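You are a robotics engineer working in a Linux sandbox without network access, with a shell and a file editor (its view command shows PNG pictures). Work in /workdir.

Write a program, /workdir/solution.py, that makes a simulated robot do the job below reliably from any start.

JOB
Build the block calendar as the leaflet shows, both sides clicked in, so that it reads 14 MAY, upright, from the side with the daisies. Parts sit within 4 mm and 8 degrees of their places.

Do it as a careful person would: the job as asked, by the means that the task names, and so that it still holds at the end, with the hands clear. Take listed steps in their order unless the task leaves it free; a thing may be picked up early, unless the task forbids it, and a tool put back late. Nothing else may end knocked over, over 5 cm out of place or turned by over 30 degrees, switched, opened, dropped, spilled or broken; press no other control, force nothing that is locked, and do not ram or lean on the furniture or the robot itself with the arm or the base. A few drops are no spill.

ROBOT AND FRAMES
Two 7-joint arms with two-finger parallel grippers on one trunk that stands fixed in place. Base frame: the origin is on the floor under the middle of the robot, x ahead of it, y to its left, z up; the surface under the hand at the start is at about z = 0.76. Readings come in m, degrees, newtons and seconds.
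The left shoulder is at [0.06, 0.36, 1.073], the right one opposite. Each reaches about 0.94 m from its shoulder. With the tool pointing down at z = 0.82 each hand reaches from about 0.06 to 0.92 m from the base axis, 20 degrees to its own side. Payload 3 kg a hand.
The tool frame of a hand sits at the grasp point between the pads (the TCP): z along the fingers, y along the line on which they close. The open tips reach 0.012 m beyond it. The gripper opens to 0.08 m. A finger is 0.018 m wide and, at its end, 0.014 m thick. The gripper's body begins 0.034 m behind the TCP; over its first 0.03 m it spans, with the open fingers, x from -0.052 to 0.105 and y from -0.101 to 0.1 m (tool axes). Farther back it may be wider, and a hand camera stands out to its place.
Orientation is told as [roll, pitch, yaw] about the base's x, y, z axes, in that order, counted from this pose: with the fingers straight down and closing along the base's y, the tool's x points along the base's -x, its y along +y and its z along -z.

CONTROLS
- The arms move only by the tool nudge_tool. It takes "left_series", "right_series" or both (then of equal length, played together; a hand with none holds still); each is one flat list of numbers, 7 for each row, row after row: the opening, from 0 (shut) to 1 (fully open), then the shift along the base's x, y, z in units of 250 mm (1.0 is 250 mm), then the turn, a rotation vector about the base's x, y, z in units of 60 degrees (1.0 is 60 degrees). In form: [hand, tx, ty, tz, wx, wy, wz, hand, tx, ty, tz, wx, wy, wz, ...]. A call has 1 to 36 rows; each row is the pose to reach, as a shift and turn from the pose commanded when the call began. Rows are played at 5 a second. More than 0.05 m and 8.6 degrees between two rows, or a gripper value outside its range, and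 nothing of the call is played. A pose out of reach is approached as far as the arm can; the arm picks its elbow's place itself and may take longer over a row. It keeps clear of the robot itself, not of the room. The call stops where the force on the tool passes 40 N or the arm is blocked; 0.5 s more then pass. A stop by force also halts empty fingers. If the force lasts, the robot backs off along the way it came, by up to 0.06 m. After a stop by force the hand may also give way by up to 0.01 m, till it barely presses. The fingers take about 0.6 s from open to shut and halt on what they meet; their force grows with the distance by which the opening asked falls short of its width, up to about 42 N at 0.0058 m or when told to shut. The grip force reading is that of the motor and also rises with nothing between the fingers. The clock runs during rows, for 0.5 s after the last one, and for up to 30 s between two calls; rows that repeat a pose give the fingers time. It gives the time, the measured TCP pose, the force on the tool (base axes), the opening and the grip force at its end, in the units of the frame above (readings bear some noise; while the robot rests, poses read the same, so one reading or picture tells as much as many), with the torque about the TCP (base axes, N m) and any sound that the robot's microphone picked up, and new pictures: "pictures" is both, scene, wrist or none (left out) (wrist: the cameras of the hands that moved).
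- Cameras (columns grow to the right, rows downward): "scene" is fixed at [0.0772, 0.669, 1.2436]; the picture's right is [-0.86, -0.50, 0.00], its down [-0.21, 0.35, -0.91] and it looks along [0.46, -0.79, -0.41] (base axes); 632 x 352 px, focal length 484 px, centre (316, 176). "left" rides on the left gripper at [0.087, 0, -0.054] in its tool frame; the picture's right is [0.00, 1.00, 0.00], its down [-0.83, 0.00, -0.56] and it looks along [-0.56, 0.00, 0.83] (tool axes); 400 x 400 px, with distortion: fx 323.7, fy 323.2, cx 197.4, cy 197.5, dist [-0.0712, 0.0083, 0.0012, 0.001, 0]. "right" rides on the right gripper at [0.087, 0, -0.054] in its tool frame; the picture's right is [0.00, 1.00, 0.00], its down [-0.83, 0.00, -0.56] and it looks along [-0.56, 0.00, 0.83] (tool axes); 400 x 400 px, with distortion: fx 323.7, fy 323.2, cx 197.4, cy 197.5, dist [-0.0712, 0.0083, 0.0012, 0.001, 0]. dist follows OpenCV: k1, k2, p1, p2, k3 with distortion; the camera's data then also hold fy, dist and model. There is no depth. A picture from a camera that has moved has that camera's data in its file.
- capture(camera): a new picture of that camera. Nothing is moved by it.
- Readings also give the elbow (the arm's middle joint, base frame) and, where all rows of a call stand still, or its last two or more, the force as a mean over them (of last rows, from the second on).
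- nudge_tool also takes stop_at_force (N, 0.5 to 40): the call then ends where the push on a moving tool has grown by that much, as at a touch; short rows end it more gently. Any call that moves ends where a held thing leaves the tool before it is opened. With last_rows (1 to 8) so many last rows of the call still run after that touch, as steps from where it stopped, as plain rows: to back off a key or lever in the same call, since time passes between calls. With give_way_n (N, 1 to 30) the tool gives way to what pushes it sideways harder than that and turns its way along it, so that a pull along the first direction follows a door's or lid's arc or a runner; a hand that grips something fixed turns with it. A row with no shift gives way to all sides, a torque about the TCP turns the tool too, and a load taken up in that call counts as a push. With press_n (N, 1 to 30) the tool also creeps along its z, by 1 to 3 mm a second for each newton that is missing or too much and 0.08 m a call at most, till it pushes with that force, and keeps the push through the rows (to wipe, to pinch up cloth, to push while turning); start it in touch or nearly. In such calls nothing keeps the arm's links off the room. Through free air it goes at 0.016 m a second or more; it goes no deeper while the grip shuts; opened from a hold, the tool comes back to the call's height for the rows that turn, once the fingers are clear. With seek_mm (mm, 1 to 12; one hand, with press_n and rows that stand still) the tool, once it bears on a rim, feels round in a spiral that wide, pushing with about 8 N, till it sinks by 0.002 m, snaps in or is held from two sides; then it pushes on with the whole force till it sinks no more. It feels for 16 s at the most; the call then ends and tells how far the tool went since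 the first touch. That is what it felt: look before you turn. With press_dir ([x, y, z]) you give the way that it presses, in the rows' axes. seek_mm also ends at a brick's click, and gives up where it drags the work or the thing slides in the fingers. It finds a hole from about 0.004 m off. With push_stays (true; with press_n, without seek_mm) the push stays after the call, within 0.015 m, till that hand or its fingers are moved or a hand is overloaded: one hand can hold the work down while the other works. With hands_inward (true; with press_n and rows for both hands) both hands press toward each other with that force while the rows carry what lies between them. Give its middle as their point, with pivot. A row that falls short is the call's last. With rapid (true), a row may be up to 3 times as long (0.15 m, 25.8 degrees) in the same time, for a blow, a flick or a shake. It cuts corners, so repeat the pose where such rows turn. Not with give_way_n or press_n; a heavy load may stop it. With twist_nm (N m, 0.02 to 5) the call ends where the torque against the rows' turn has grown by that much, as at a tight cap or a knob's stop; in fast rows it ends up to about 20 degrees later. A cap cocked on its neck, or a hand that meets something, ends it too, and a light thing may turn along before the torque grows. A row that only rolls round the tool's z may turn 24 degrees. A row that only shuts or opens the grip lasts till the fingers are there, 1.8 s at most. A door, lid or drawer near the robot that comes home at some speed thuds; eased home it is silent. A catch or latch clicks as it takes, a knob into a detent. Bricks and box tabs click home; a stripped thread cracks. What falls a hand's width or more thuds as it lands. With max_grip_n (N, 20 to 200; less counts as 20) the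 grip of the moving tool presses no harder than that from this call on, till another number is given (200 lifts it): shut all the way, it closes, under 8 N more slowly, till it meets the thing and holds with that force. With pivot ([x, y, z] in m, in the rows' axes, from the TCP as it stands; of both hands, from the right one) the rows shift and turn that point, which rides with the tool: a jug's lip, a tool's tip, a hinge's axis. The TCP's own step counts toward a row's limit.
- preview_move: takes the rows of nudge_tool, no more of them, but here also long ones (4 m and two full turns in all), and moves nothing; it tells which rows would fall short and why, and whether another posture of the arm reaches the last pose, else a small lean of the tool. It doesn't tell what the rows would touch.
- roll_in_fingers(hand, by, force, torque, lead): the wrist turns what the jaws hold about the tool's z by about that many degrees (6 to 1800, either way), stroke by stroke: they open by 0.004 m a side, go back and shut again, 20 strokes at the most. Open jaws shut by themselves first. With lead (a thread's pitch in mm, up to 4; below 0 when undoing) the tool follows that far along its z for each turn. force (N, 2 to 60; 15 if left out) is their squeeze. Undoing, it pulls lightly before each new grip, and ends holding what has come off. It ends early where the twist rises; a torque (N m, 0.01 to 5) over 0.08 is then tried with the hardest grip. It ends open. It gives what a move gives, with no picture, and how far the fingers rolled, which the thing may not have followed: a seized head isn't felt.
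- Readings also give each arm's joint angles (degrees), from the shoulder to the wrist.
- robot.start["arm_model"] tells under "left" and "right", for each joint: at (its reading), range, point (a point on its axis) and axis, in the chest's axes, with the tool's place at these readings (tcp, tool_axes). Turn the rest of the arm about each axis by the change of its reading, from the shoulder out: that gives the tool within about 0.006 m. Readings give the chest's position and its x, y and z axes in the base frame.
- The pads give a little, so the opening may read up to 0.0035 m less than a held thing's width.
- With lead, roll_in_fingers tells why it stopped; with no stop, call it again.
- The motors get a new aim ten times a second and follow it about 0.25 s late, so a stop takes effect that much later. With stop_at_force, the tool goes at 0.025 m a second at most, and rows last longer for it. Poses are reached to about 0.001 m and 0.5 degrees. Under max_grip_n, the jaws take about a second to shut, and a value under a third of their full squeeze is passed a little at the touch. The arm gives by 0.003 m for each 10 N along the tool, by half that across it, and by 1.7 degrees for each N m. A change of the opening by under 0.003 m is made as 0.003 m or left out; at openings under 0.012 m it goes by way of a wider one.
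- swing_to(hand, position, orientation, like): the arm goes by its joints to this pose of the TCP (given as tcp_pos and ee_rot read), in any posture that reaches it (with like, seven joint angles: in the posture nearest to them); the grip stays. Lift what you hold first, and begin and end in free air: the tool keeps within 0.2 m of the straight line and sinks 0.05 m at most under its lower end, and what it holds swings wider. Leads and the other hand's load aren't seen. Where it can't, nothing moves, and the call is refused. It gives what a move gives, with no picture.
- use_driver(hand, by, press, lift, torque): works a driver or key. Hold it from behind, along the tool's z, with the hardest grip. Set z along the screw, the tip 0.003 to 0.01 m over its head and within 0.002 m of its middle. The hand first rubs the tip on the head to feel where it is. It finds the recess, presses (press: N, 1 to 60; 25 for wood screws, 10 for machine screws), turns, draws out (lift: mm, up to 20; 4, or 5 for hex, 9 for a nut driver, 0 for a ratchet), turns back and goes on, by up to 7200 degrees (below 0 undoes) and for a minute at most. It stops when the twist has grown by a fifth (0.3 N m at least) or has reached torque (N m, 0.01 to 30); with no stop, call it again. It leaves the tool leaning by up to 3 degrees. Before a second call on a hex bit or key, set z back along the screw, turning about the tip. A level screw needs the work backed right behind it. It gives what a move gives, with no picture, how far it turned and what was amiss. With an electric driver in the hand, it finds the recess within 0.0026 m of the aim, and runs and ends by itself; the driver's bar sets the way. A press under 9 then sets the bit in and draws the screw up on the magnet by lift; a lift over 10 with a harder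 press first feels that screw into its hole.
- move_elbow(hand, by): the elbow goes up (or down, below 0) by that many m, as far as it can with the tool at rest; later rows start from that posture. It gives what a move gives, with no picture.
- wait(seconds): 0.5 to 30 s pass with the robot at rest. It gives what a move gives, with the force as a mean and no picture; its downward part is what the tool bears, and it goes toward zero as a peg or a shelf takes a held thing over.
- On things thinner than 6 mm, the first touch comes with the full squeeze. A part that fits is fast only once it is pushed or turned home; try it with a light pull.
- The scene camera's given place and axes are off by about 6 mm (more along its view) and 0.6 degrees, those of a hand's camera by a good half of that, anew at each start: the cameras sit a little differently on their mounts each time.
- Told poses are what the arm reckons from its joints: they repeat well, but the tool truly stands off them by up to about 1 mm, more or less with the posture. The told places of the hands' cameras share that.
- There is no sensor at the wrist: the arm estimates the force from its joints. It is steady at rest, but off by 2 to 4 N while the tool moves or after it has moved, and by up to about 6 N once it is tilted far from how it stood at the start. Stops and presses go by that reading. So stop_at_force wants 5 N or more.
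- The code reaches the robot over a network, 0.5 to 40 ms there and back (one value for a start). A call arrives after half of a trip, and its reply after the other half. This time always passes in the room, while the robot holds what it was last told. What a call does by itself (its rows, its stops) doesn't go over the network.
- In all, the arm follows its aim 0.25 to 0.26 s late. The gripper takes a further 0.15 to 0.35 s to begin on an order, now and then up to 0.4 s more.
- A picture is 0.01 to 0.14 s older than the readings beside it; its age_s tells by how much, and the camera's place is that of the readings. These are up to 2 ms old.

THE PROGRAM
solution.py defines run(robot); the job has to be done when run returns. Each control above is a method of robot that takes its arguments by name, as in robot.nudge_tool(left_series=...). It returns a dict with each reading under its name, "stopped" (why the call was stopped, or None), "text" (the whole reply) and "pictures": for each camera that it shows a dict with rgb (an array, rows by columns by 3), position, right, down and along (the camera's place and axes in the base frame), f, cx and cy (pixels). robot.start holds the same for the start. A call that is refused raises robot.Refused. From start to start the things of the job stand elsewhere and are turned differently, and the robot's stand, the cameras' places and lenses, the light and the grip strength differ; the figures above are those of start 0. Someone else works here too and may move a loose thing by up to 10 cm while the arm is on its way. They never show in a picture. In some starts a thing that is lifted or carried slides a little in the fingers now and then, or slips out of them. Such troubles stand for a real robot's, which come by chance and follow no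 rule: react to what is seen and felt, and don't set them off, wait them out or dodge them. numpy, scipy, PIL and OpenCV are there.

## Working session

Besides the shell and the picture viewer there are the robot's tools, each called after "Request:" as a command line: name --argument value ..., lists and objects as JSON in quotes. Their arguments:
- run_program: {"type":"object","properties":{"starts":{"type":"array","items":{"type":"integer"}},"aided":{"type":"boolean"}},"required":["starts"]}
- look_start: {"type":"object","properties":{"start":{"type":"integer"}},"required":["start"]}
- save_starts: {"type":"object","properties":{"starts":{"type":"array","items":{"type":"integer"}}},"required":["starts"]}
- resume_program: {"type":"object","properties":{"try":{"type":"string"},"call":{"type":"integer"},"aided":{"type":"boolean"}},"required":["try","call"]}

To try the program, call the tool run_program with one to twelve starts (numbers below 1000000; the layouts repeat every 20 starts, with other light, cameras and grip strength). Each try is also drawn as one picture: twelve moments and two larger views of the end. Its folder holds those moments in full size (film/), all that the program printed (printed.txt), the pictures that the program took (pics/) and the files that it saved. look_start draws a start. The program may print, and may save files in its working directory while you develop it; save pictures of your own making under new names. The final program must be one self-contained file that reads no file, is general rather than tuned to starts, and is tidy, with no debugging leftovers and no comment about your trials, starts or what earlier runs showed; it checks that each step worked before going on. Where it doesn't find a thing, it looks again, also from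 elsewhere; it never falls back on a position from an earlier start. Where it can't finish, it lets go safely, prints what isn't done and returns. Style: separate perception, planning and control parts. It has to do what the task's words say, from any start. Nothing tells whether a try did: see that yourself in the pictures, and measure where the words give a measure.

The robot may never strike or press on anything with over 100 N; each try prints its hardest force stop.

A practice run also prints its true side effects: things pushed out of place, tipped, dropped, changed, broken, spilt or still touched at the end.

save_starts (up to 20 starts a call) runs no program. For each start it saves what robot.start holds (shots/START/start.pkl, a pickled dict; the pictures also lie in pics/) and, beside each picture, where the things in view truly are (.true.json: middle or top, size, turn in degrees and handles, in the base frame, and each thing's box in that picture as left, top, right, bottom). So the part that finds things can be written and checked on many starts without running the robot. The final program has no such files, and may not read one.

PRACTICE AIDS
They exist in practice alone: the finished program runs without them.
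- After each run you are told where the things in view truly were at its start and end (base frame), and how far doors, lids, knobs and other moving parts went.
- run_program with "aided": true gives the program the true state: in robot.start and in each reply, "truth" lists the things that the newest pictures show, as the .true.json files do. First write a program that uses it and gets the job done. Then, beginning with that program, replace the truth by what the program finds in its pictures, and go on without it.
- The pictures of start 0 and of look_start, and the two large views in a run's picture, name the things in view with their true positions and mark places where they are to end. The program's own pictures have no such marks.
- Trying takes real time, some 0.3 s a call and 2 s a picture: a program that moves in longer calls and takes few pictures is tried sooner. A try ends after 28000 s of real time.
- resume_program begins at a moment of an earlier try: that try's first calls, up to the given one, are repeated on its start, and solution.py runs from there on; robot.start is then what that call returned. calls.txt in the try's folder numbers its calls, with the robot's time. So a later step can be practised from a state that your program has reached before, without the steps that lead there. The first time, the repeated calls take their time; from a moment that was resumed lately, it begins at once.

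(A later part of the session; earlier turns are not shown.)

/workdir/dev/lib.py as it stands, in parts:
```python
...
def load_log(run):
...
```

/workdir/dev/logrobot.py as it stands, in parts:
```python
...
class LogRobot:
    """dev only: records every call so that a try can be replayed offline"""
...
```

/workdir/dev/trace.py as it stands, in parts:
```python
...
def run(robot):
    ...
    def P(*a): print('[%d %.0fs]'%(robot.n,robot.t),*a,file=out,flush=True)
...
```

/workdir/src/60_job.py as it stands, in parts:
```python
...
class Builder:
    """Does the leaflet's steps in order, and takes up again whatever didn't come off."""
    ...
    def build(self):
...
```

```bash
cd /workdir && cat src/40_control.py src/50_cell.py
```

```text
# ======================================================================================
# Control
# ======================================================================================

class Setback(Exception):
    """A step didn't go as planned; looking and planning again may help."""


Load = collections.namedtuple("Load", "part pose width")


class Hand:
    """One arm with its gripper and its camera."""

    ROW_SHIFT, ROW_TURN, ROWS, CALL_TURN = 0.25, 60.0, 36, 150.0

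    def __init__(self, robot, name):
        start = robot.start
        self.robot, self.name = robot, name
        chest = pose(start["chest position"], np.array(start["chest axes"]).T)
        self.kinematics = Kinematics(start["arm_model"][name], chest)
        self.mount = Mount()
        self.load = None
        self.clicks = 0
        self.side = np.sign(self.kinematics.shoulder[1])
        self._note(start)
        self.opening = min(self.gap, WIDEST_GAP)
        self.aim, self._readings = self.tool, 1
        self.camera_on_tool = inverse(self.tool) @ camera_pose(start["pictures"][name])

    def _note(self, reply):
        angles = Rotation.from_euler("xyz", reply[self.name + "_ee_rot"], degrees=True)
        self.tool = pose(reply[self.name + "_tcp_pos"], angles.as_matrix() @ TOOL_DOWN)
        self.gap = reply[self.name + "_finger_gap"]
        self.reply = reply
        self.clicks += any(sound in str(reply.get("heard")) for sound in ("snap", "click"))

    def body(self):
        """The hand and what it carries, as boxes in the tool's frame."""
        carried = [self.load.part.shape.blocks.moved(self.load.pose)] if self.load else []
        return Boxes.union([hand_boxes(self.gap)] + carried)

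    def picture(self, shot):
        tool = camera_pose(shot) @ inverse(self.camera_on_tool)
        return Picture(shot, self.mount, tool, self.gap)

    def look(self):
        return self.picture(self.robot.capture(camera=self.name)["pictures"][self.name])

    def _call(self, frames, **options):
        """One call of rows. Rows count from the pose last asked for, so that is kept as aim."""
        rows = []
        for frame in frames:
            twist = twist_between(self.aim, frame)
            rows += [self.opening / WIDEST_GAP, *twist[:3] / self.ROW_SHIFT,
                     *np.degrees(twist[3:]) / self.ROW_TURN]
        options[self.name + "_series"] = [round(float(value), 6) for value in rows]
        self._note(self.robot.nudge_tool(**options))
        distance, angle = distance_and_angle(frames[-1], self.tool)
        if self.reply["stopped"] or "press_n" in options or distance > 4 * MM or angle > 3:
            self.aim, self._readings = self.tool, 1
            return False
        self._readings += 1
        share = max(1 / self._readings, 0.08)
        self.aim = twisted(frames[-1], share * twist_between(frames[-1], self.tool))
        return True

    def _play(self, frames, **options):
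        """Runs the tool through the poses. Tells whether it got to the last one."""
        frames = list(frames)
        while frames:
            count = 1
            while (count < min(len(frames), self.ROWS)
                   and distance_and_angle(self.aim, frames[count])[1] < self.CALL_TURN):
                count += 1
            if not self._call(frames[:count], **options):
                return False
            frames = frames[count:]
        return True

    def _eased(self, start, end, stride, angle):
        """The rows of one leg, short ones at its two ends."""
        count = self.kinematics.steps(start, end, stride, angle)
        lengths = np.concatenate([[0.35], np.ones(count - 1), [0.5, 0.15]])
        return list(self.kinematics.between(start, end, np.cumsum(lengths) / lengths.sum()))

    def travel(self, waypoints):
        """Goes along waypoints in free air, more gently with a load."""
        stride, angle = (0.022, 6.5) if self.load else (0.04, 8.0)
        frames = []
        for start, end in zip([self.aim] + waypoints[1:], waypoints[1:]):
            frames += self._eased(start, end, stride, angle)
        if not self._play(frames + frames[-1:]):
            raise Setback(f"the {self.name} hand didn't get where it was going")

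    def glide(self, goal, stride=0.008):
        """Goes straight to a pose nearby. Tells whether it got there."""
        return self._play(self._eased(self.aim, goal, stride, 3.0))

    def rise(self, height=HOVER):
        self.glide(shifted(self.aim, height * EZ))

    def feel(self, *goals, force=7.0, stride=5 * MM):
        """Goes slowly through the poses, until it touches something. Tells whether it did."""
        frames = self.kinematics.along([self.aim, *goals], stride, 1.5)
        return not self._play([*frames, frames[-1]], stop_at_force=force)

    def set_gap(self, gap):
        self.opening = float(np.clip(gap, 0, WIDEST_GAP))
        self._call([self.aim])
        self._call([self.aim] * 2)

    def press(self, force, seek=0):
        """Pushes down where it is, feeling round if seek (mm) is given."""
        options = {"seek_mm": seek} if seek else {}
        self._call([self.aim] * (3 if seek else 8), press_n=force, press_dir=[0, 0, -1], **options)


class Cell:
    """Both hands and the scene: gets a hand somewhere safely and keeps the scene up to date."""

    CLOSE_UP = (0.15, 0.19)

    def __init__(self, robot):
        self.hands = [Hand(robot, "left"), Hand(robot, "right")]
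        self.first_pictures = [hand.picture(robot.start["pictures"][hand.name])
                               for hand in self.hands]
        self.scene = None
        self.active = self.hands[0]

    def other(self, hand):
        return self.hands[1 - self.hands.index(hand)]

    def obstacles(self, hand):
        return self.scene.obstacles([hand.load.part] if hand.load else [])

    def route(self, hand, goal):
        other = self.other(hand)
        obstacles = Boxes.union([self.obstacles(hand), other.body().moved(other.aim)])
        waypoints = plan_route(hand.kinematics, hand.aim, goal, hand.body(), obstacles)
        if waypoints is None:
            raise Setback(f"the {hand.name} hand has no clear way")
        return waypoints

    def park(self, hand):
        home = tool_pose((0.42, 0.52 * hand.side, 1.05), 0)
        if distance_and_angle(hand.aim, home)[0] > 0.02:
            hand.travel(self.route(hand, home))

    def move(self, hand, goal):
        self.park(self.other(hand))
        self.active = hand
        hand.travel(self.route(hand, goal))

    def look_at(self, points, distances=CLOSE_UP, hands=None, earlier=(), without=()):
        """A picture that shows as much of the points as it can, unlike the earlier pictures."""
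        scene, target, options = self.scene, np.mean(points, axis=0), []
        blockers = view_blockers(scene, without)
        for hand in hands or self.hands:
            frames = viewpoints(hand, target, distances, self.obstacles(hand))
            if hand is self.active and not earlier and aims_at(hand, target, max(distances)):
                frames = np.concatenate([frames, hand.aim[None]])
            cameras = frames @ hand.camera_on_tool
            hidden = np.array([blockers.hide(points, eye).mean() for eye in cameras[:, :3, 3]])
            costs = effort(hand, frames) + 25 * hidden + 4 * (hand is not self.active)
            for picture in earlier:
                costs += 40 * np.maximum(cameras[:, :3, 2] @ picture.camera[:3, 2] - 0.75, 0)
            options += zip(costs, itertools.repeat(hand), frames)
        for _, hand, frame in sorted(options, key=lambda option: option[0])[:8]:
            try:
                if distance_and_angle(frame, hand.aim) > (1 * MM, 0):
                    self.move(hand, frame)
                return hand.look()
            except Setback:
                if hand.reply["stopped"]:
                    raise
        raise Setback("no hand gets a view")

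    def find_board(self):
        pictures = list(self.first_pictures)
        for ahead in (0.58, 0.7, 0.47):
            for hand in self.hands:
                hand.travel([hand.aim, tool_pose((ahead, 0.2 * hand.side, 1.14), 0, 18)])
                pictures.append(hand.look())
            board = find_board(pictures)
            if board is not None:
                self.scene = Scene(board)
                return
        raise Setback("the work board isn't in sight")

    def scan(self, hand, shift=0):
        """Pictures from above of the hand's half of the board."""
        spots = [(-hand.side * along, shift, 0) for along in (0.21, 0.04)]
        return [self.look_at(apply(self.scene.board, [spot]), (0.3, 0.34), [hand])
                for spot in spots]

    def calibrate(self, hand):
        """Finds the plinth and, from views all round it, how the hand's camera sits."""
        scene = self.scene
        for _ in range(3):
            overview = self.scan(hand)
            sighting = search(PLINTH, overview, scene)
            if sighting.merit < SEEN:
                overview = self.scan(hand, 0.04) + self.scan(self.other(hand), 0.04)
                sighting = search(PLINTH, overview, scene)
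            if sighting.merit < SEEN:
                continue
            scene.poses[PLINTH] = sighting.pose
            pictures = []
            for view in calibration_views(hand, sighting.pose[:3, 3], scene.obstacles()):
                self.move(hand, view)
                pictures.append(hand.look())
            plinth = hand.mount.calibrate(pictures, scene)
            if plinth is not None:
                scene.poses[PLINTH] = plinth
                return overview
        raise Setback("the plinth isn't seen well enough")

    def survey(self):
        """Finds the board, sets up both cameras and notes where the parts lie."""
        self.find_board()
        scene = self.scene
        for side, seat in zip((RIGHT_SIDE, LEFT_SIDE), RACK_SEATS):
            scene.poses[side] = scene.rack @ seat
        pictures = [picture for hand in self.hands for picture in self.calibrate(hand)]
        board = fit_edges(BOARD, scene.board, pictures, spread((4, 4, 0.1), (0.01, 0.01, 0.5)),
                          view_blockers(scene, []))
        floor = scene.poses[PLINTH][2, 3] - BASE.depth(np.eye(3))
        scene.move_board(pose((*board.pose[:2, 3], floor), levelled(board.pose[:3, :3])))
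        self.observe(pictures)

    def observe(self, pictures, wanted=None):
        """Brings the scene up to date with the pictures. Returns the parts that they show."""
        scene, seen = self.scene, set()
        held = [hand.load.part for hand in self.hands if hand.load]
        calendar = track_calendar(pictures, scene)
        if calendar.merit > SEEN and calendar.length > 25:
            scene.move_plinth(calendar.pose)
            seen.add(PLINTH)
        for part in reversed(STEPS):
            if part in held or (part is not wanted and (part in scene.built or part.shape is SIDE)):
                continue
            if self._follow(part, pictures, part is wanted):
                seen.add(part)
        return seen

    def _follow(self, part, pictures, wanted):
        """Looks for the part where it was, and anywhere in the pictures if it isn't there."""
        scene, sighting = self.scene, Sighting(None)
        if part in scene.poses:
            sighting = track(part, scene.poses[part], pictures, scene)
        if sighting.merit < 0.75 and not (part in scene.built and sighting.merit > SEEN):
            found = search(part, pictures, scene)
            if found.merit > max(sighting.merit + 0.1, SEEN if wanted or part not in scene.poses
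                                 else 0.7):
                sighting = max(found, track(part, found.pose, pictures, scene),
                               key=lambda option: option.merit + 0.05 * (option is not found))
                scene.read.discard(part)
        if sighting.merit < SEEN:
            if wanted and part in scene.poses and sighting.in_view > 0.7 and sighting.colour < 0.25:
                scene.forget(part)
            return False
        if wanted or sighting.in_view > 0.8 or part not in scene.poses:
            scene.poses[part] = sighting.pose
        return True

    def hunt(self, part):
        """Looks for a part whose whereabouts aren't known: nearby first, then all over."""
        rounds = [lambda: [self.active.look()]] + [
            functools.partial(self.scan, hand, shift) for shift in (0, 0.07, -0.07)
            for hand in (self.active, self.other(self.active))]
        for take_pictures in rounds:
            if part in self.observe(take_pictures(), part):
                return
        raise Setback(f"the {part.name} isn't in sight")

    def locate(self, part):
        """Looks at the part from close by until its pose, and what it reads, are sure."""
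        scene, pictures = self.scene, []
        for _ in range(5):
            if part not in scene.poses:
                self.hunt(part)
                pictures = []
            before = scene.poses[part]
            picture = self.look_at(apply(before, part.shape.corners), earlier=pictures,
                                   without=[part])
            pictures.append(picture)
            if part not in self.observe([picture], part):
                if len(pictures) > 2:
                    scene.forget(part)
            elif distance_and_angle(before, scene.poses[part])[0] > 0.02:
                pictures = []
            elif self.reads(part, pictures):
                return
        raise Setback(f"the {part.name} isn't seen well enough")

    def reads(self, part, pictures):
        """Sets the part's pose by its marks. Tells whether it is known which face is which."""
        scene = self.scene
        if part.marks:
            frame, lead = read_marks(part, scene.poses[part], pictures, view_blockers(scene, [part]))
            if lead > READ:
                scene.poses[part] = frame
                scene.read.add(part)
        return not part.marks or part in scene.read

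    def locate_calendar(self):
        """Looks at the calendar, and for it if it has been moved."""
        scene, pictures = self.scene, []
        for attempt in range(4):
            pictures.append(self.look_at(apply(scene.poses[PLINTH], BASE.corners), (0.2, 0.3),
                                         earlier=pictures, without=[PLINTH] + scene.built))
            if PLINTH in self.observe(pictures[-1:]):
                return
            lone = Scene(scene.board)
            sighting = search(PLINTH, pictures[-1:], lone)
            if sighting.merit > 0.35:
                scene.move_plinth(sighting.pose)
        raise Setback("the calendar isn't seen well enough")
```

```bash
cd /workdir && cat src/60_job.py; cat dev/lib.py dev/logrobot.py dev/trace.py dev/mk.sh dev/build.py dev/plan_all.py
```

```text
# ======================================================================================
# Job
# ======================================================================================

class Builder:
    """Does the leaflet's steps in order, and takes up again whatever didn't come off."""

    ROUNDS = 60
    SETBACKS = 12
    TOLERANCE = (2.5 * MM, 4.0)

    def __init__(self, robot):
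        self.cell = Cell(robot)
        self.clicked = set()
        self.mishaps = collections.defaultdict(list)
        self.setbacks = collections.Counter()

    @property
    def scene(self):
        return self.cell.scene

    def missing(self):
        return [part for part in STEPS if self.scene is None or part not in self.scene.built]

    def build(self):
        self.cell.survey()
        for _ in range(self.ROUNDS):
            part = next(iter(self.missing()), None)
            try:
                if part is not None:
                    self.advance(part)
                elif self.inspect():
                    return
            except Setback as setback:
                print(f"Trying again: {setback}.")
                self.setbacks[part] += 1
                if self.setbacks[part] > self.SETBACKS:
                    raise
                self.free_hands()
        raise Setback("it takes too many goes")

    def sits(self, part):
        twist = self.scene.misplacement(part)
        return (np.linalg.norm(twist[:3]) < self.TOLERANCE[0]
                and np.degrees(np.linalg.norm(twist[3:])) < self.TOLERANCE[1]
                and (part.shape is not SIDE or part in self.clicked))

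    def ready_to_push(self, part):
        """Tells whether a bar lies on the plinth, the right way round and in line with its place."""
        x, y, z, *spin = self.scene.misplacement(part)
        inside = part.place[1, 3] + y > -17 * MM
        return (part.shape is BAR and y < 0 and abs(z) < 2 * MM
                and abs(x) < (2.5 if inside else 0.9) * MM and part.place[1, 3] + y > -34 * MM
                and np.degrees(np.linalg.norm(spin)) < (20 if inside else 5))

    def advance(self, part):
        """Looks at the part and does the one thing that brings it nearer to its place."""
        cell, scene = self.cell, self.scene
        cell.locate(part)
        if self.sits(part):
            scene.built.append(part)
            print(f"The {part.name} is in its place.")
        elif self.ready_to_push(part):
            self.push(part)
        elif (other := in_the_way(part, scene, cell.hands)) is not None:
            cell.locate(other)
            self.transfer(other, self.planner(other).aside())
        else:
            self.transfer(part, self.planner(part).onward())

    def planner(self, part):
        return TransferPlanner(part, self.scene, self.cell.hands, self.mishaps[part])

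    def transfer(self, part, options):
        if not options:
            raise Setback(f"there is no way to move the {part.name}")
        hand, grasp, width, target, final = options[0]
        attempt = (hand, self.scene.poses[part] @ grasp)
        try:
            self.pick(hand, part, grasp, width)
            self.put(hand, target, final)
        except Setback:
            self.mishaps[part].append(attempt)
            raise

    def pick(self, hand, part, grasp, width):
        cell, scene = self.cell, self.scene
        planned = scene.poses[part]
        cell.move(hand, shifted(planned @ grasp, HOVER * EZ))
        picture = hand.look()
        if part not in cell.observe([picture], part):
            raise Setback(f"the {part.name} isn't where it was")
        cell.reads(part, [picture])
        distance, angle = distance_and_angle(planned, scene.poses[part])
        if distance > 8 * MM or angle > 8:
            raise Setback(f"the {part.name} isn't where it was")
        tool = scene.poses[part] @ grasp
        gap = widest_gap(tool, width, scene.obstacles([part]))
        if gap is None:
            raise Setback(f"there is no room for the fingers at the {part.name}")

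        hand.set_gap(gap)
        if hand.feel(shifted(tool, 0.75 * HOVER * EZ), tool):
            hand.rise()
            raise Setback(f"the hand touched something above the {part.name}")
        hand.set_gap(0)
        if not -3.5 * MM < hand.gap - width < 1.5 * MM:
            hand.set_gap(max(gap, hand.gap + SLACK))
            hand.rise()
            raise Setback(f"the fingers didn't close on the {part.name}")
        hand.load = Load(part, inverse(grasp), width)
        hand.rise()
        self.check_hold(hand)

    def check_hold(self, hand):
        if hand.gap < hand.load.width - 4 * MM:
            raise Setback(f"the {hand.load.part.name} slipped out")

    def measure_load(self, hand, at_calendar):
        """Sees how the part sits in the fingers and, in the same picture, where the calendar is."""
        cell, scene, part = self.cell, self.scene, hand.load.part
        self.check_hold(hand)
        picture = hand.look()
        sighting = track_load(part, picture.tool @ hand.load.pose, picture, scene)
        if sighting.support < SEEN:
            raise Setback(f"the {part.name} doesn't sit in the fingers as it should")
        hand.load = hand.load._replace(pose=inverse(picture.tool) @ sighting.pose)
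        scene.poses[part] = sighting.pose
        if PLINTH not in cell.observe([picture]) and at_calendar:
            cell.calendar_lost = True
            raise Setback("the calendar isn't where it was")

    def destination(self, part, planned):
        """The pose in which to let the part go in the calendar, as the calendar now stands."""
        scene = self.scene
        target = part.nearest_variant(scene.set_down(part), planned)
        if part.shape is CUBE:
            shift = -0.3 * MM if part is PINK_CUBE else (scene.misplacement(PINK_CUBE)[0] - 1 * MM) / 2
            target = shifted(target, scene.poses[PLINTH][:3, 0] * shift)
        return target

    def put(self, hand, target, final):
        cell, scene, part = self.cell, self.scene, hand.load.part
        for attempt in range(4):
            lift = lift_over(part, target, scene.things([part])) * EZ
            cell.move(hand, shifted(target @ inverse(hand.load.pose), lift))
            self.measure_load(hand, final)
            if final:
                target = self.destination(part, target)
            tool = target @ inverse(hand.load.pose)
            if not fits(hand, tool, hand.load.width + SLACK, scene.obstacles([part])):
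                raise Setback(f"the hand has no room to set the {part.name} down")
            if distance_and_angle(hand.aim, shifted(tool, lift)) > (6 * MM, 0):
                continue
            if self.lower(hand, tool, lift, final, attempt):
                self.let_go(hand)
                return
            hand.rise(lift[2])
        raise Setback(f"the {part.name} doesn't go down into its place")

    def lower(self, hand, tool, lift, final, attempt):
        """Brings the held part down. Tells whether it arrived."""
        part, clicks = hand.load.part, hand.clicks
        way = [shifted(tool, lift - 3 * MM * EZ), shifted(tool, -0.5 * MM * EZ)]
        if final and part is PINK_CUBE:
            inward = 2.5 * MM * self.scene.poses[PLINTH][:3, 0]
            way[:1] = [shifted(way[0], inward), shifted(tool, inward + 4 * MM * EZ),
                       shifted(tool, 3 * MM * EZ)]
        hand.feel(*way, stride=3.5 * MM)
        self.check_hold(hand)

        def height():
            return hand.tool[2, 3] - tool[2, 3]

        if 5 * MM < height() < 15 * MM and (part.shape is SIDE or (part is ROOF and attempt)):
            hand.press(10, seek=3)
        if final and part.shape is SIDE:
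            for force in (20, 30):
                if height() < 5 * MM and hand.clicks == clicks:
                    hand.press(force)
            if height() < 5 * MM and hand.clicks == clicks:
                hand.feel(shifted(hand.aim, -0.018 * EZ), force=38, stride=1 * MM)
            if hand.clicks > clicks:
                self.clicked.add(part)
            return part in self.clicked
        return height() < 1.5 * MM

    def let_go(self, hand):
        part, scene = hand.load.part, self.scene
        scene.poses[part] = scene.settled(part, hand.tool @ hand.load.pose)
        gap = widest_gap(hand.aim, hand.load.width, scene.obstacles([part]))
        hand.set_gap(gap or hand.load.width + SLACK)
        hand.load = None
        hand.rise()
        hand.set_gap(WIDEST_GAP)

    def push(self, part):
        """Pushes a bar from in front of the sides back into its place."""
        cell, scene = self.cell, self.scene
        plan = plan_push(part, scene, cell.hands)
        if plan is None:
            raise Setback(f"there is no room to push the {part.name}")
        hand = plan.hand
        cell.move(hand, shifted(push_ends(part, scene, plan.tool)[0], HOVER * EZ))
        if not {part, PLINTH} <= cell.observe([hand.look()], part):
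            raise Setback(f"the {part.name} isn't where it was")
        if not self.ready_to_push(part):
            return
        start, end = push_ends(part, scene, plan.tool)
        hand.set_gap(plan.gap)
        touched = hand.feel(shifted(start, 0.75 * HOVER * EZ), start)
        if not touched:
            hand.feel(end, stride=3 * MM)
            scene.poses[part] = part.nearest_variant(scene.place(part), scene.poses[part])
            hand.glide(shifted(hand.aim, -2 * MM * scene.poses[PLINTH][:3, 1]))
        hand.rise()
        hand.set_gap(WIDEST_GAP)
        if touched:
            raise Setback(f"the hand touched something in front of the {part.name}")

    def inspect(self):
        """Looks the finished calendar over. What doesn't sit is to be done again."""
        return True

    def free_hands(self):
        """Sets down what a hand still holds, or notes that it is gone."""
        scene = self.scene
        for hand in self.cell.hands:
            if hand.load and hand.gap < hand.load.width - 4 * MM:
                scene.forget(hand.load.part)
                hand.load = None
            if hand.load:
                scene.poses[hand.load.part] = hand.aim @ hand.load.pose
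                self.put(hand, plan_put_down(hand, scene), False)
            if hand.opening < WIDEST_GAP:
                hand.set_gap(WIDEST_GAP)

    def finish(self):
        """Leaves both hands empty and out of the way."""
        if self.scene is not None:
            self.free_hands()
            for hand in (self.cell.active, self.cell.other(self.cell.active)):
                self.cell.park(hand)


def run(robot):
    builder = Builder(robot)
    try:
        builder.build()
        print("The calendar is built and reads 14 MAY.")
    except Setback as setback:
        print(f"Not finished, as {setback}. Not in place: "
              + ", ".join(part.name for part in builder.missing()) + ".")
    builder.finish()
import sys,glob,pickle,json,time,os
sys.path.insert(0,'/workdir/dev')
for _f in sorted(glob.glob('/workdir/src/*.py')): exec(compile(open(_f).read(),_f,'exec'))
from mont import *
np.set_printoptions(precision=3,suppress=True,linewidth=160)
exec(open('/workdir/dev/logrobot.py').read())
def load_log(run):
    f=open(run+'/log.pkl','rb'); start=pickle.load(f); calls=[]
    try:
        while True: calls.append(pickle.load(f))
    except (EOFError,pickle.UnpicklingError): pass
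    files={k:sorted(glob.glob('%s/pics/*_%s.png'%(run,k)),key=lambda f:int(os.path.basename(f).split('_')[0])) for k in('left','right','scene')}
    def fill(rep,n):
        for k,v in rep['pictures'].items(): v['file']=files[k].pop(0); v['rgb']=cv2.imread(v['file'])[:,:,::-1].copy()
    fill(start,0)
    for name,n,k,rep in calls:
        if isinstance(rep,dict): fill(rep,n)
    return start,calls
def all_truth(n):
    d={}
    for f in glob.glob('/workdir/shots/%d/pics/*.true.json'%n):
        for t in json.load(open(f))['things']: d[(t['name'],tuple(t['centre']))]=t
    return list(d.values())
class Stub: pass
def load_collect(run):
    start,calls=load_log(run); r=Stub(); r.start=start; H={h:Hand(r,h) for h in('left','right')}
    pics=[('start',h,H[h].picture(start['pictures'][h])) for h in H]; truth={}
    for name,n,k,rep in [('',0,0,start)]+calls:
        if name=='capture': last=rep
        if name=='note': pics.append((k['tag'],k['hand'],H[k['hand']].picture(last['pictures'][k['hand']])))
        elif 'truth' in rep:
            for t in rep['truth']: truth[t['name'],round(t['centre'][1],2) if 'side' in t['name'] else 0]=t
    return H,pics,true_scene(list(truth.values())),truth
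def fmt(tw): return ' '.join('%5.1f'%v for v in np.r_[tw[:3]*1000,np.degrees(tw[3:])])
def draw(pic,items,scale=2,g=.7):
    im=cv2.resize(gam(pic.rgb,g),None,fx=scale,fy=scale,interpolation=cv2.INTER_CUBIC)
    for shape,frame,*rest in items:
        E=apply(frame,shape.edges); t=np.linspace(0,1,25)[:,None]
        P=(E[:,:1]+t*(E[:,1:]-E[:,:1])).reshape(-1,3)
        P=P[pic.shows(P,Boxes.union([shape.solids.moved(frame)]+rest))]
        for u in pic.project(P): cv2.circle(im,tuple(int(v) for v in (u+.5)*scale),0,(255,0,0),-1)
    return im
COLLECT=['runs/011_start0','runs/011_start12']+sorted(glob.glob('runs/012_start*'))
import pickle as _pickle, time as _time
class LogRobot:
    """dev only: records every call so that a try can be replayed offline"""
    def __init__(s,robot):
        s.r=robot; s.start=robot.start; s.Refused=robot.Refused; s.f=open('log.pkl','wb'); s.n=0; s.truth=robot.start.get('truth'); s.t=0
        _pickle.dump(s.strip(robot.start),s.f)
    def strip(s,rep):
        rep=dict(rep)
        rep['pictures']={k:{a:b for a,b in v.items() if a!='rgb'} for k,v in (rep.get('pictures') or {}).items()}
        return rep
    def note(s,**k): _pickle.dump(('note',s.n,k,None),s.f); s.f.flush()
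    def __getattr__(s,name):
        def call(**k):
            s.n+=1
            try: rep=getattr(s.r,name)(**k)
            except s.Refused as e:
                print('REFUSED',s.n,name,e); _pickle.dump((name,s.n,k,str(e)),s.f); raise
            s.truth=rep.get('truth',s.truth); s.t=rep.get('t',s.t)
            _pickle.dump((name,s.n,k,s.strip(rep)),s.f); s.f.flush()
            return rep
        return call
NAMES={'green month bar':GREEN_BAR,'orange month bar':ORANGE_BAR,'yellow month bar':YELLOW_BAR,'pink date cube':PINK_CUBE,'blue date cube':BLUE_CUBE,'calendar roof':ROOF,'calendar plinth':PLINTH}
def true_scene(truth):
    b=([t for t in truth if t['name']=='teal work board']+[dict(centre=np.array(t['centre'])-[.032,0,0],yaw=-90) for t in truth if t['name']=='calendar plinth']+[dict(centre=np.array(t['centre'])-[.07,.177,0],yaw=-90) for t in sorted(truth,key=lambda t:t['centre'][1]) if t['name']=='calendar side'])[0]
    sc=Scene(pose((*b['centre'][:2],.766),turn(EZ,b['yaw'])))
    sc.poses[PLINTH]=pose(sc.board[:3,3]+[.032,0,.016],turn(EZ,-90))
    sides=sorted([t for t in truth if t['name']=='calendar side'],key=lambda t:t['centre'][1])
    for p,t in zip((RIGHT_SIDE,LEFT_SIDE),sides): sc.poses[p]=pose(np.array(t['centre'])-[0,0,.0013],turn(EZ,t['yaw']))
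    for t in truth:
        if t['name'] in NAMES:
            p=NAMES[t['name']]; sc.poses[p]=pose(np.array(t['centre'])+[0,0,.002*(p is PLINTH)],turn(EZ,t['yaw']))
    return sc
_run=run
def _f(tw): return ' '.join('%.1f'%v for v in np.r_[tw[:3]*1000,np.degrees(tw[3:])])
def run(robot):
    if not hasattr(robot,'replay'): robot=LogRobot(robot)
    out=open('trace.txt' if not hasattr(robot,'replay') else '/tmp/trace.txt','w')
    def P(*a): print('[%d %.0fs]'%(robot.n,robot.t),*a,file=out,flush=True)
    globals()['TRACE']=P
    import builtins
    def pr(*a):
        P('>>',*a)
        if 'is in its place' not in a[0]: builtins.print('[%d]'%robot.n,*a)
    globals()['print']=pr
    def wrap(owner,name,show):
        old=getattr(owner,name) if not isinstance(owner,dict) else owner[name]
        def new(*a,**k):
            r=old(*a,**k); s=show(r,*a,**k)
            if s: P(name,s)
            return r
        if isinstance(owner,dict): owner[name]=new
        else: setattr(owner,name,new)
    g=globals(); S=lambda s:'s%.2f c%.2f v%.2f n%.0f'%(s.support,s.colour,s.in_view,s.length)
    wrap(g,'track',lambda r,p,guess,*a: r.in_view>.3 and '%s %s d %s'%(p.name,S(r),_f(twist_between(guess,r.pose))))
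    wrap(g,'track_calendar',lambda r,pics,sc: r.in_view>.3 and '%s d %s'%(S(r),_f(twist_between(sc.poses[PLINTH],r.pose))))
    wrap(g,'track_load',lambda r,p,guess,pic,sc:'%s %s d(tool) %s'%(p.name,S(r),_f(twist_between(inverse(pic.tool)@guess,inverse(pic.tool)@r.pose))))
    wrap(g,'search',lambda r,p,*a: r.merit>.3 and '%s %s at %s'%(p.name,S(r),r.pose[:3,3].round(3)))
    wrap(g,'read_marks',lambda r,p,f,*a:'%s lead %.2f turned %.0f'%(p.name,r[1],distance_and_angle(f,r[0])[1]))
    wrap(Mount,'calibrate',lambda r,m,*a:'%s %s'%(r is not None,_f(twist_between(np.eye(4),m.correction))))
    wrap(Builder,'sits',lambda r,b,p:'%s %s off %s'%(p.name,r,_f(b.scene.misplacement(p))))
    wrap(Hand,'feel',lambda r,h,*a,**k:'%s %s err %s F %s %s'%(h.name,r,_f(twist_between(a[-1],h.tool)),h.reply[h.name+'_force'],h.reply.get('heard','')))
    wrap(Hand,'press',lambda r,h,*a,**k:'%s %s z %.4f F %s %s %s'%(a,k,h.tool[2,3],h.reply[h.name+'_force'],h.reply.get('heard',''),(h.reply['stopped'] or '')[:90]))
    wrap(Hand,'_call',lambda r,h,fr,**k:(not r) and 'press_n' not in k and '%s %s | %s q %s'%(h.name,(h.reply['stopped'] or 'short')[:110],_f(twist_between(fr[-1],h.tool)),h.reply[h.name+'_joint angles']))
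    wrap(Hand,'set_gap',lambda r,h,gap: gap==0 and '%s %.1f %.0fN q %s'%(h.name,h.gap*1000,h.reply[h.name+'_grasp_force'],np.round(h.reply[h.name+'_joint angles'])))
    old=Builder.transfer
    def transfer(b,part,options):
        if options:
            t=options[0]; d=lambda T:'%s yaw %.0f tilt %.0f'%(T[:3,3].round(3),np.degrees(tool_yaw(T)),np.degrees(np.arccos(-T[2,2])))
            P('TRANSFER',part.name,t.hand.name,'w%.0f'%(t.width*1000),(t.grasp[:3,3]*1000).round(0),d(b.scene.poses[part]@t.grasp),'->',d(t.target@t.grasp),t.final)
        return old(b,part,options)
    Builder.transfer=transfer
    oldi=Builder.__init__
    def init(b,r): oldi(b,r); g['BUILDER']=b
    Builder.__init__=init
    _run(robot)
cd /workdir; python3 dev/build.py dev/logrobot.py dev/trace.py && python3 -m pyflakes solution.py 2>/dev/null | head; python3 -c "import ast;ast.parse(open('/workdir/solution.py').read())"
#!/usr/bin/env python3
"""build.py [extra dev files...] : concatenates src/*.py (+ extras) into solution.py"""
import sys,glob
def source(extras=()):
    return ''.join(open(f).read() for f in sorted(glob.glob('/workdir/src/*.py')))+''.join('\n\n'+open(f).read() for f in extras)
if __name__=='__main__':
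    open('/workdir/solution.py','w').write(source(sys.argv[1:]))
exec(open('/workdir/dev/lib.py').read())
def desc(tool):
    z=tool[:3,2]; return 'yaw%4.0f tilt%3.0f'%(np.degrees(tool_yaw(tool)),np.degrees(np.arccos(-z[2])))
def simulate(sc,H,parts,verbose=True):
    for part in parts:
        line=[]
        for hop in range(6):
            t=time.time(); P=TransferPlanner(part,sc,H,[]); T=P.onward(); t=time.time()-t
            if not T: line.append('NO PLAN take %.1f put %.1f'%(P.take.min(),P.put.min())); break
            tr=T[0]; a,b=sc.poses[part]@tr.grasp,tr.target@tr.grasp
            gi=np.argmin(np.abs(P.grasps.tools-tr.grasp).sum((1,2))); hi=H.index(tr.hand)
            line.append('%s w%.0f %s->%s c%.1f+%.1f %.1fs'%(tr.hand.name[0],tr.width*1000,desc(a),desc(b),P.take[hi,gi],P._costs([tr.target])[0,hi,gi],t))
            if tr.final: break
            st=ways_to_lie(part,tr.target[:3,:3])[0]; R=tr.target[:3,:3]; up=R@st[2]
            ax=np.cross(up,EZ); R=(turn(unit(ax),np.degrees(np.arcsin(np.linalg.norm(ax)))) if np.linalg.norm(ax)>1e-6 else np.eye(3))@R
            sc.poses[part]=part.shape.resting(R,*tr.target[:2,3],sc.floor)
        if verbose or len(line)>1 or 'NO' in line[0] or P.take[hi,gi]>5 or P.put.min()>5: print('  ',part.name.ljust(10),' | '.join(line))
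        sc.poses[part]=sc.place(part); sc.built.append(part)
if __name__=='__main__':
  for n in map(int,sys.argv[2:]):
    r=Stub(); r.start=pickle.load(open('shots/%d/start.pkl'%n,'rb')); H=[Hand(r,h) for h in('left','right')]
    sc=true_scene(all_truth(n)+[t for t in all_truth(n+20) if 'side' not in t['name']]); print(n,len(sc.poses))
    sc.poses[GIFT_BOX]=pose(sc.board[:3,3]+[.225,-.37,.091],turn(EZ,0))
    simulate(sc,H,STEPS,sys.argv[1]=='v')
```

```bash
cd /workdir && sh dev/mk.sh && ls runs
```

```text
002_start1
003_start0
004_start19
005_start19
006_start19
007_start19
009_start8
010_start8
011_start0
011_start11
011_start12
011_start8
012_start1
012_start11
012_start13
012_start18
012_start2
012_start3
012_start5
012_start8
```

Request:
run_program --starts '[19]' --aided true

```text
start 19: the program crashed; ended at 12 s after 9 calls; force stops 0; side effects: none; picture: runs/013_start19/film.png
truly, at the start (base frame, m): green month bar middle [0.638, -0.077, 0.772], turned -113.0 degrees; orange month bar middle [0.696, -0.249, 0.772], turned -83.0 degrees; yellow month bar middle [0.568, 0.11, 0.772], turned 10.0 degrees; pink date cube middle [0.543, 0.192, 0.785], turned -83.0 degrees; blue date cube middle [0.697, 0.335, 0.785], turned -55.0 degrees; calendar roof middle [0.57, 0.01, 0.771], turned -90.0 degrees; calendar side middle [0.715, 0.283, 0.809], turned -90.0 degrees; calendar side middle [0.715, 0.237, 0.809], turned -90.0 degrees; calendar plinth middle [0.677, 0.06, 0.78], turned -90.0 degrees; teal work board middle [0.645, 0.06, 0.77], turned -90.0 degrees
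truly, at the end (base frame, m): green month bar middle [0.638, -0.077, 0.772], turned -113.0 degrees; orange month bar middle [0.696, -0.249, 0.772], turned -83.0 degrees; yellow month bar middle [0.568, 0.11, 0.772], turned 10.0 degrees; pink date cube middle [0.543, 0.192, 0.785], turned -83.0 degrees; blue date cube middle [0.697, 0.335, 0.785], turned -55.0 degrees; calendar roof middle [0.57, 0.01, 0.771], turned -90.0 degrees; calendar side middle [0.715, 0.283, 0.809], turned -90.0 degrees; calendar side middle [0.715, 0.237, 0.809], turned -90.0 degrees; teal work board middle [0.645, 0.06, 0.77], turned -90.0 degrees; calendar plinth middle [0.677, 0.06, 0.78], turned -90.0 degrees; calendar leaflet middle [0.876, 0.059, 0.893], turned -90.0 degrees
Traceback (most recent call last):
  File "solution.py", line 2019, in run
    _run(robot)
    ~~~~^^^^^^^
  File "solution.py", line 1935, in run
    builder.build()
    ~~~~~~~~~~~~~^^
  File "solution.py", line 1712, in build
    self.cell.survey()
    ~~~~~~~~~~~~~~~~^^
  File "solution.py", line 1590, in survey
    pictures = [picture for hand in self.hands for picture in self.calibrate(hand)]
                                                              ~~~~~~~~~~~~~~^^^^^^
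  File "solution.py", line 1567, in calibrate
    sighting = search(PLINTH, overview, scene)
  File "solution.py", line 1993, in new
    if s: P(name,s)
          ~^^^^^^^^
  File "solution.py", line 1982, in P
    def P(*a): print('[%d %.0fs]'%(robot.n,robot.t),*a,file=out,flush=True)
                     ~~~~~~~~~~~~^~~~~~~~~~~~~~~~~~
TypeError: %d format: a real number is required, not function
```

```bash
cd /workdir && python3 - <<'E'
s=open('dev/trace.py').read()
s=s.replace("if not hasattr(robot,'replay'): robot=LogRobot(robot)","replay=type(robot).__name__=='Replay'\n    if not replay: robot=LogRobot(robot)").replace("if not hasattr(robot,'replay') else","if not replay else")
open('dev/trace.py','w').write(s)
open('dev/lib.py','a').write('''
class EndOfLog(BaseException): pass
class Replay:
    """feeds a logged try back to the program; stops at call `until` or where the program does something else"""
    class Refused(Exception): pass
    def __init__(s,run,until=10**9,tol=.02):
        s.start,calls=load_log(run); s.calls=[c for c in calls if c[0]!='note']; s.n=0; s.t=0; s.until=until; s.truth=s.start.get('truth'); s.tol=tol
    def __getattr__(s,name):
        def call(**k):
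            if s.n>=min(len(s.calls),s.until): raise EndOfLog('end at %d'%s.n)
            nm,n,kk,rep=s.calls[s.n]
            same=nm==name and set(kk)==set(k) and all(len(k[a])==len(kk[a]) and np.abs(np.array(k[a])-kk[a]).max()<s.tol for a in k if 'series' in a)
            if not same: raise EndOfLog('diverged at %d: %s'%(n,name))
            s.n+=1
            if isinstance(rep,str): raise s.Refused(rep)
            s.t=rep.get('t',s.t); s.truth=rep.get('truth',s.truth); return rep
        return call
def replay(run_,until=10**9,trace=False):
    global BUILDER,ROBOT
    ROBOT=Replay(run_,until)
    try:
        if trace: exec(open('/workdir/dev/trace.py').read(),globals()); run(ROBOT)
        else: BUILDER=Builder(ROBOT); BUILDER.build()
    except EndOfLog as e: print(str(e))
    return BUILDER
''')
E
sh dev/mk.sh
```

```text
(no output)
```

Request:
run_program --starts '[19]' --aided true

```text
start 19: the program crashed; ended at 12 s after 9 calls; force stops 0; side effects: none; picture: runs/014_start19/film.png
truly, at the start (base frame, m): green month bar middle [0.638, -0.077, 0.772], turned -113.0 degrees; orange month bar middle [0.696, -0.249, 0.772], turned -83.0 degrees; yellow month bar middle [0.568, 0.11, 0.772], turned 10.0 degrees; pink date cube middle [0.543, 0.192, 0.785], turned -83.0 degrees; blue date cube middle [0.697, 0.335, 0.785], turned -55.0 degrees; calendar roof middle [0.57, 0.01, 0.771], turned -90.0 degrees; calendar side middle [0.715, 0.283, 0.809], turned -90.0 degrees; calendar side middle [0.715, 0.237, 0.809], turned -90.0 degrees; calendar plinth middle [0.677, 0.06, 0.78], turned -90.0 degrees; teal work board middle [0.645, 0.06, 0.77], turned -90.0 degrees
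truly, at the end (base frame, m): green month bar middle [0.638, -0.077, 0.772], turned -113.0 degrees; orange month bar middle [0.696, -0.249, 0.772], turned -83.0 degrees; yellow month bar middle [0.568, 0.11, 0.772], turned 10.0 degrees; pink date cube middle [0.543, 0.192, 0.785], turned -83.0 degrees; blue date cube middle [0.697, 0.335, 0.785], turned -55.0 degrees; calendar roof middle [0.57, 0.01, 0.771], turned -90.0 degrees; calendar side middle [0.715, 0.283, 0.809], turned -90.0 degrees; calendar side middle [0.715, 0.237, 0.809], turned -90.0 degrees; teal work board middle [0.645, 0.06, 0.77], turned -90.0 degrees; calendar plinth middle [0.677, 0.06, 0.78], turned -90.0 degrees; calendar leaflet middle [0.876, 0.059, 0.893], turned -90.0 degrees
Traceback (most recent call last):
  File "solution.py", line 2020, in run
    _run(robot)
    ~~~~^^^^^^^
  File "solution.py", line 1935, in run
    builder.build()
    ~~~~~~~~~~~~~^^
  File "solution.py", line 1712, in build
    self.cell.survey()
    ~~~~~~~~~~~~~~~~^^
  File "solution.py", line 1590, in survey
    pictures = [picture for hand in self.hands for picture in self.calibrate(hand)]
                                                              ~~~~~~~~~~~~~~^^^^^^
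  File "solution.py", line 1567, in calibrate
    sighting = search(PLINTH, overview, scene)
  File "solution.py", line 1994, in new
    if s: P(name,s)
          ~^^^^^^^^
  File "solution.py", line 1983, in P
    def P(*a): print('[%d %.0fs]'%(robot.n,robot.t),*a,file=out,flush=True)
               ~~~~~^^^^^^^^^^^^^^^^^^^^^^^^^^^^^^^^^^^^^^^^^^^^^^^^^^^^^^^
TypeError: run.<locals>.pr() got an unexpected keyword argument 'file'
```

```bash
cd /workdir && python3 - <<'E'
s=open('dev/trace.py').read()
s=s.replace("    def P(*a): print('[%d %.0fs]'%(robot.n,robot.t),*a,file=out,flush=True)","    import builtins\n    def P(*a): builtins.print('[%d %.0fs]'%(robot.n,robot.t),*a,file=out,flush=True)")
open('dev/trace.py','w').write(s)
E
sh dev/mk.sh; python3 -c "
exec(open('dev/lib.py').read())
replay('runs/014_start19',trace=True)"; cat /tmp/trace.txt
```

```text
[9] end at 9
[9 12s] search plinth s0.97 c0.83 v1.00 n63 at [0.67  0.06  0.783]
[9 12s] >> end at 9
```

Request:
run_program --starts '[19]' --aided true

```text
start 19: the program ran to its end; ended at 535 s after 258 calls; force stops 0; side effects: none; picture: runs/015_start19/film.png
truly, at the start (base frame, m): green month bar middle [0.638, -0.077, 0.772], turned -113.0 degrees; orange month bar middle [0.696, -0.249, 0.772], turned -83.0 degrees; yellow month bar middle [0.568, 0.11, 0.772], turned 10.0 degrees; pink date cube middle [0.543, 0.192, 0.785], turned -83.0 degrees; blue date cube middle [0.697, 0.335, 0.785], turned -55.0 degrees; calendar roof middle [0.57, 0.01, 0.771], turned -90.0 degrees; calendar side middle [0.715, 0.283, 0.809], turned -90.0 degrees; calendar side middle [0.715, 0.237, 0.809], turned -90.0 degrees; calendar plinth middle [0.677, 0.06, 0.78], turned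 -90.0 degrees; teal work board middle [0.645, 0.06, 0.77], turned -90.0 degrees
truly, at the end (base frame, m): orange month bar middle [0.696, -0.249, 0.772], turned -83.0 degrees; yellow month bar middle [0.568, 0.11, 0.772], turned 10.0 degrees; pink date cube middle [0.543, 0.192, 0.785], turned -83.0 degrees; blue date cube middle [0.697, 0.335, 0.785], turned -55.0 degrees; calendar roof middle [0.57, 0.01, 0.771], turned -90.0 degrees; calendar side middle [0.685, 0.105, 0.811], turned -89.0 degrees; calendar side middle [0.686, 0.019, 0.811], turned 90.0 degrees
truly, parts that move: top right drawer cabinet drawer slides from 0 (shut) to 315 (open) mm: 0 at the start, 0 to 0 on the way, 0 at the end; embosser lever turns from -22 (shut) to 2 (open) degrees: -22 at the start, -22 to -22 on the way, -22 at the end; biscuit clip lever turns from 0 (shut) to 16 (open) degrees: -0 at the start, -0 to -0 on the way, -0 at the end; crystal pen top turns from 0 (shut) to 180 (open) degrees: -0 at the start, -0 to -0 on the way, -0 at the end; tie-dye memo pad cover turns from 0 (shut) to 190 (open) degrees: -0 at the start, -0 to -0 on the way, -0 at the end; blue pocket notebook cover turns from 0 (shut) to 175 (open) degrees: -0 at the start, -0 to -0 on the way, -0 at the end; floral notebook cover turns from 0 (shut) to 185 (open) degrees: -0 at the start, -0 to -0 on the way, -0 at the end; lemon print bag clip lever turns from 0 (shut) to 20 (open) degrees: -0 at the start, -0 to -0 on the way, -0 at the end
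[75] Trying again: the orange bar isn't where it was.
[90] Trying again: the fingers didn't close on the orange bar.
[104] Trying again: there is no way to move the orange bar.
[156] Trying again: the hand has no room to set the green bar down.
[242] Trying again: there is no way to move the orange bar.
[243] Trying again: there is no way to move the orange bar.
[244] Trying again: there is no way to move the orange bar.
[245] Trying again: there is no way to move the orange bar.
[246] Trying again: there is no way to move the orange bar.
[247] Trying again: there is no way to move the orange bar.
[248] Trying again: there is no way to move the orange bar.
[249] Trying again: there is no way to move the orange bar.
[252] Trying again: there is no way to move the orange bar.
[253] Trying again: there is no way to move the orange bar.
[254] Trying again: there is no way to move the orange bar.
[255] Trying again: there is no way to move the orange bar.
[256] Trying again: there is no way to move the orange bar.
[256] Not finished, as there is no way to move the orange bar. Not in place: orange bar, yellow bar, pink cube, blue cube, roof.
```

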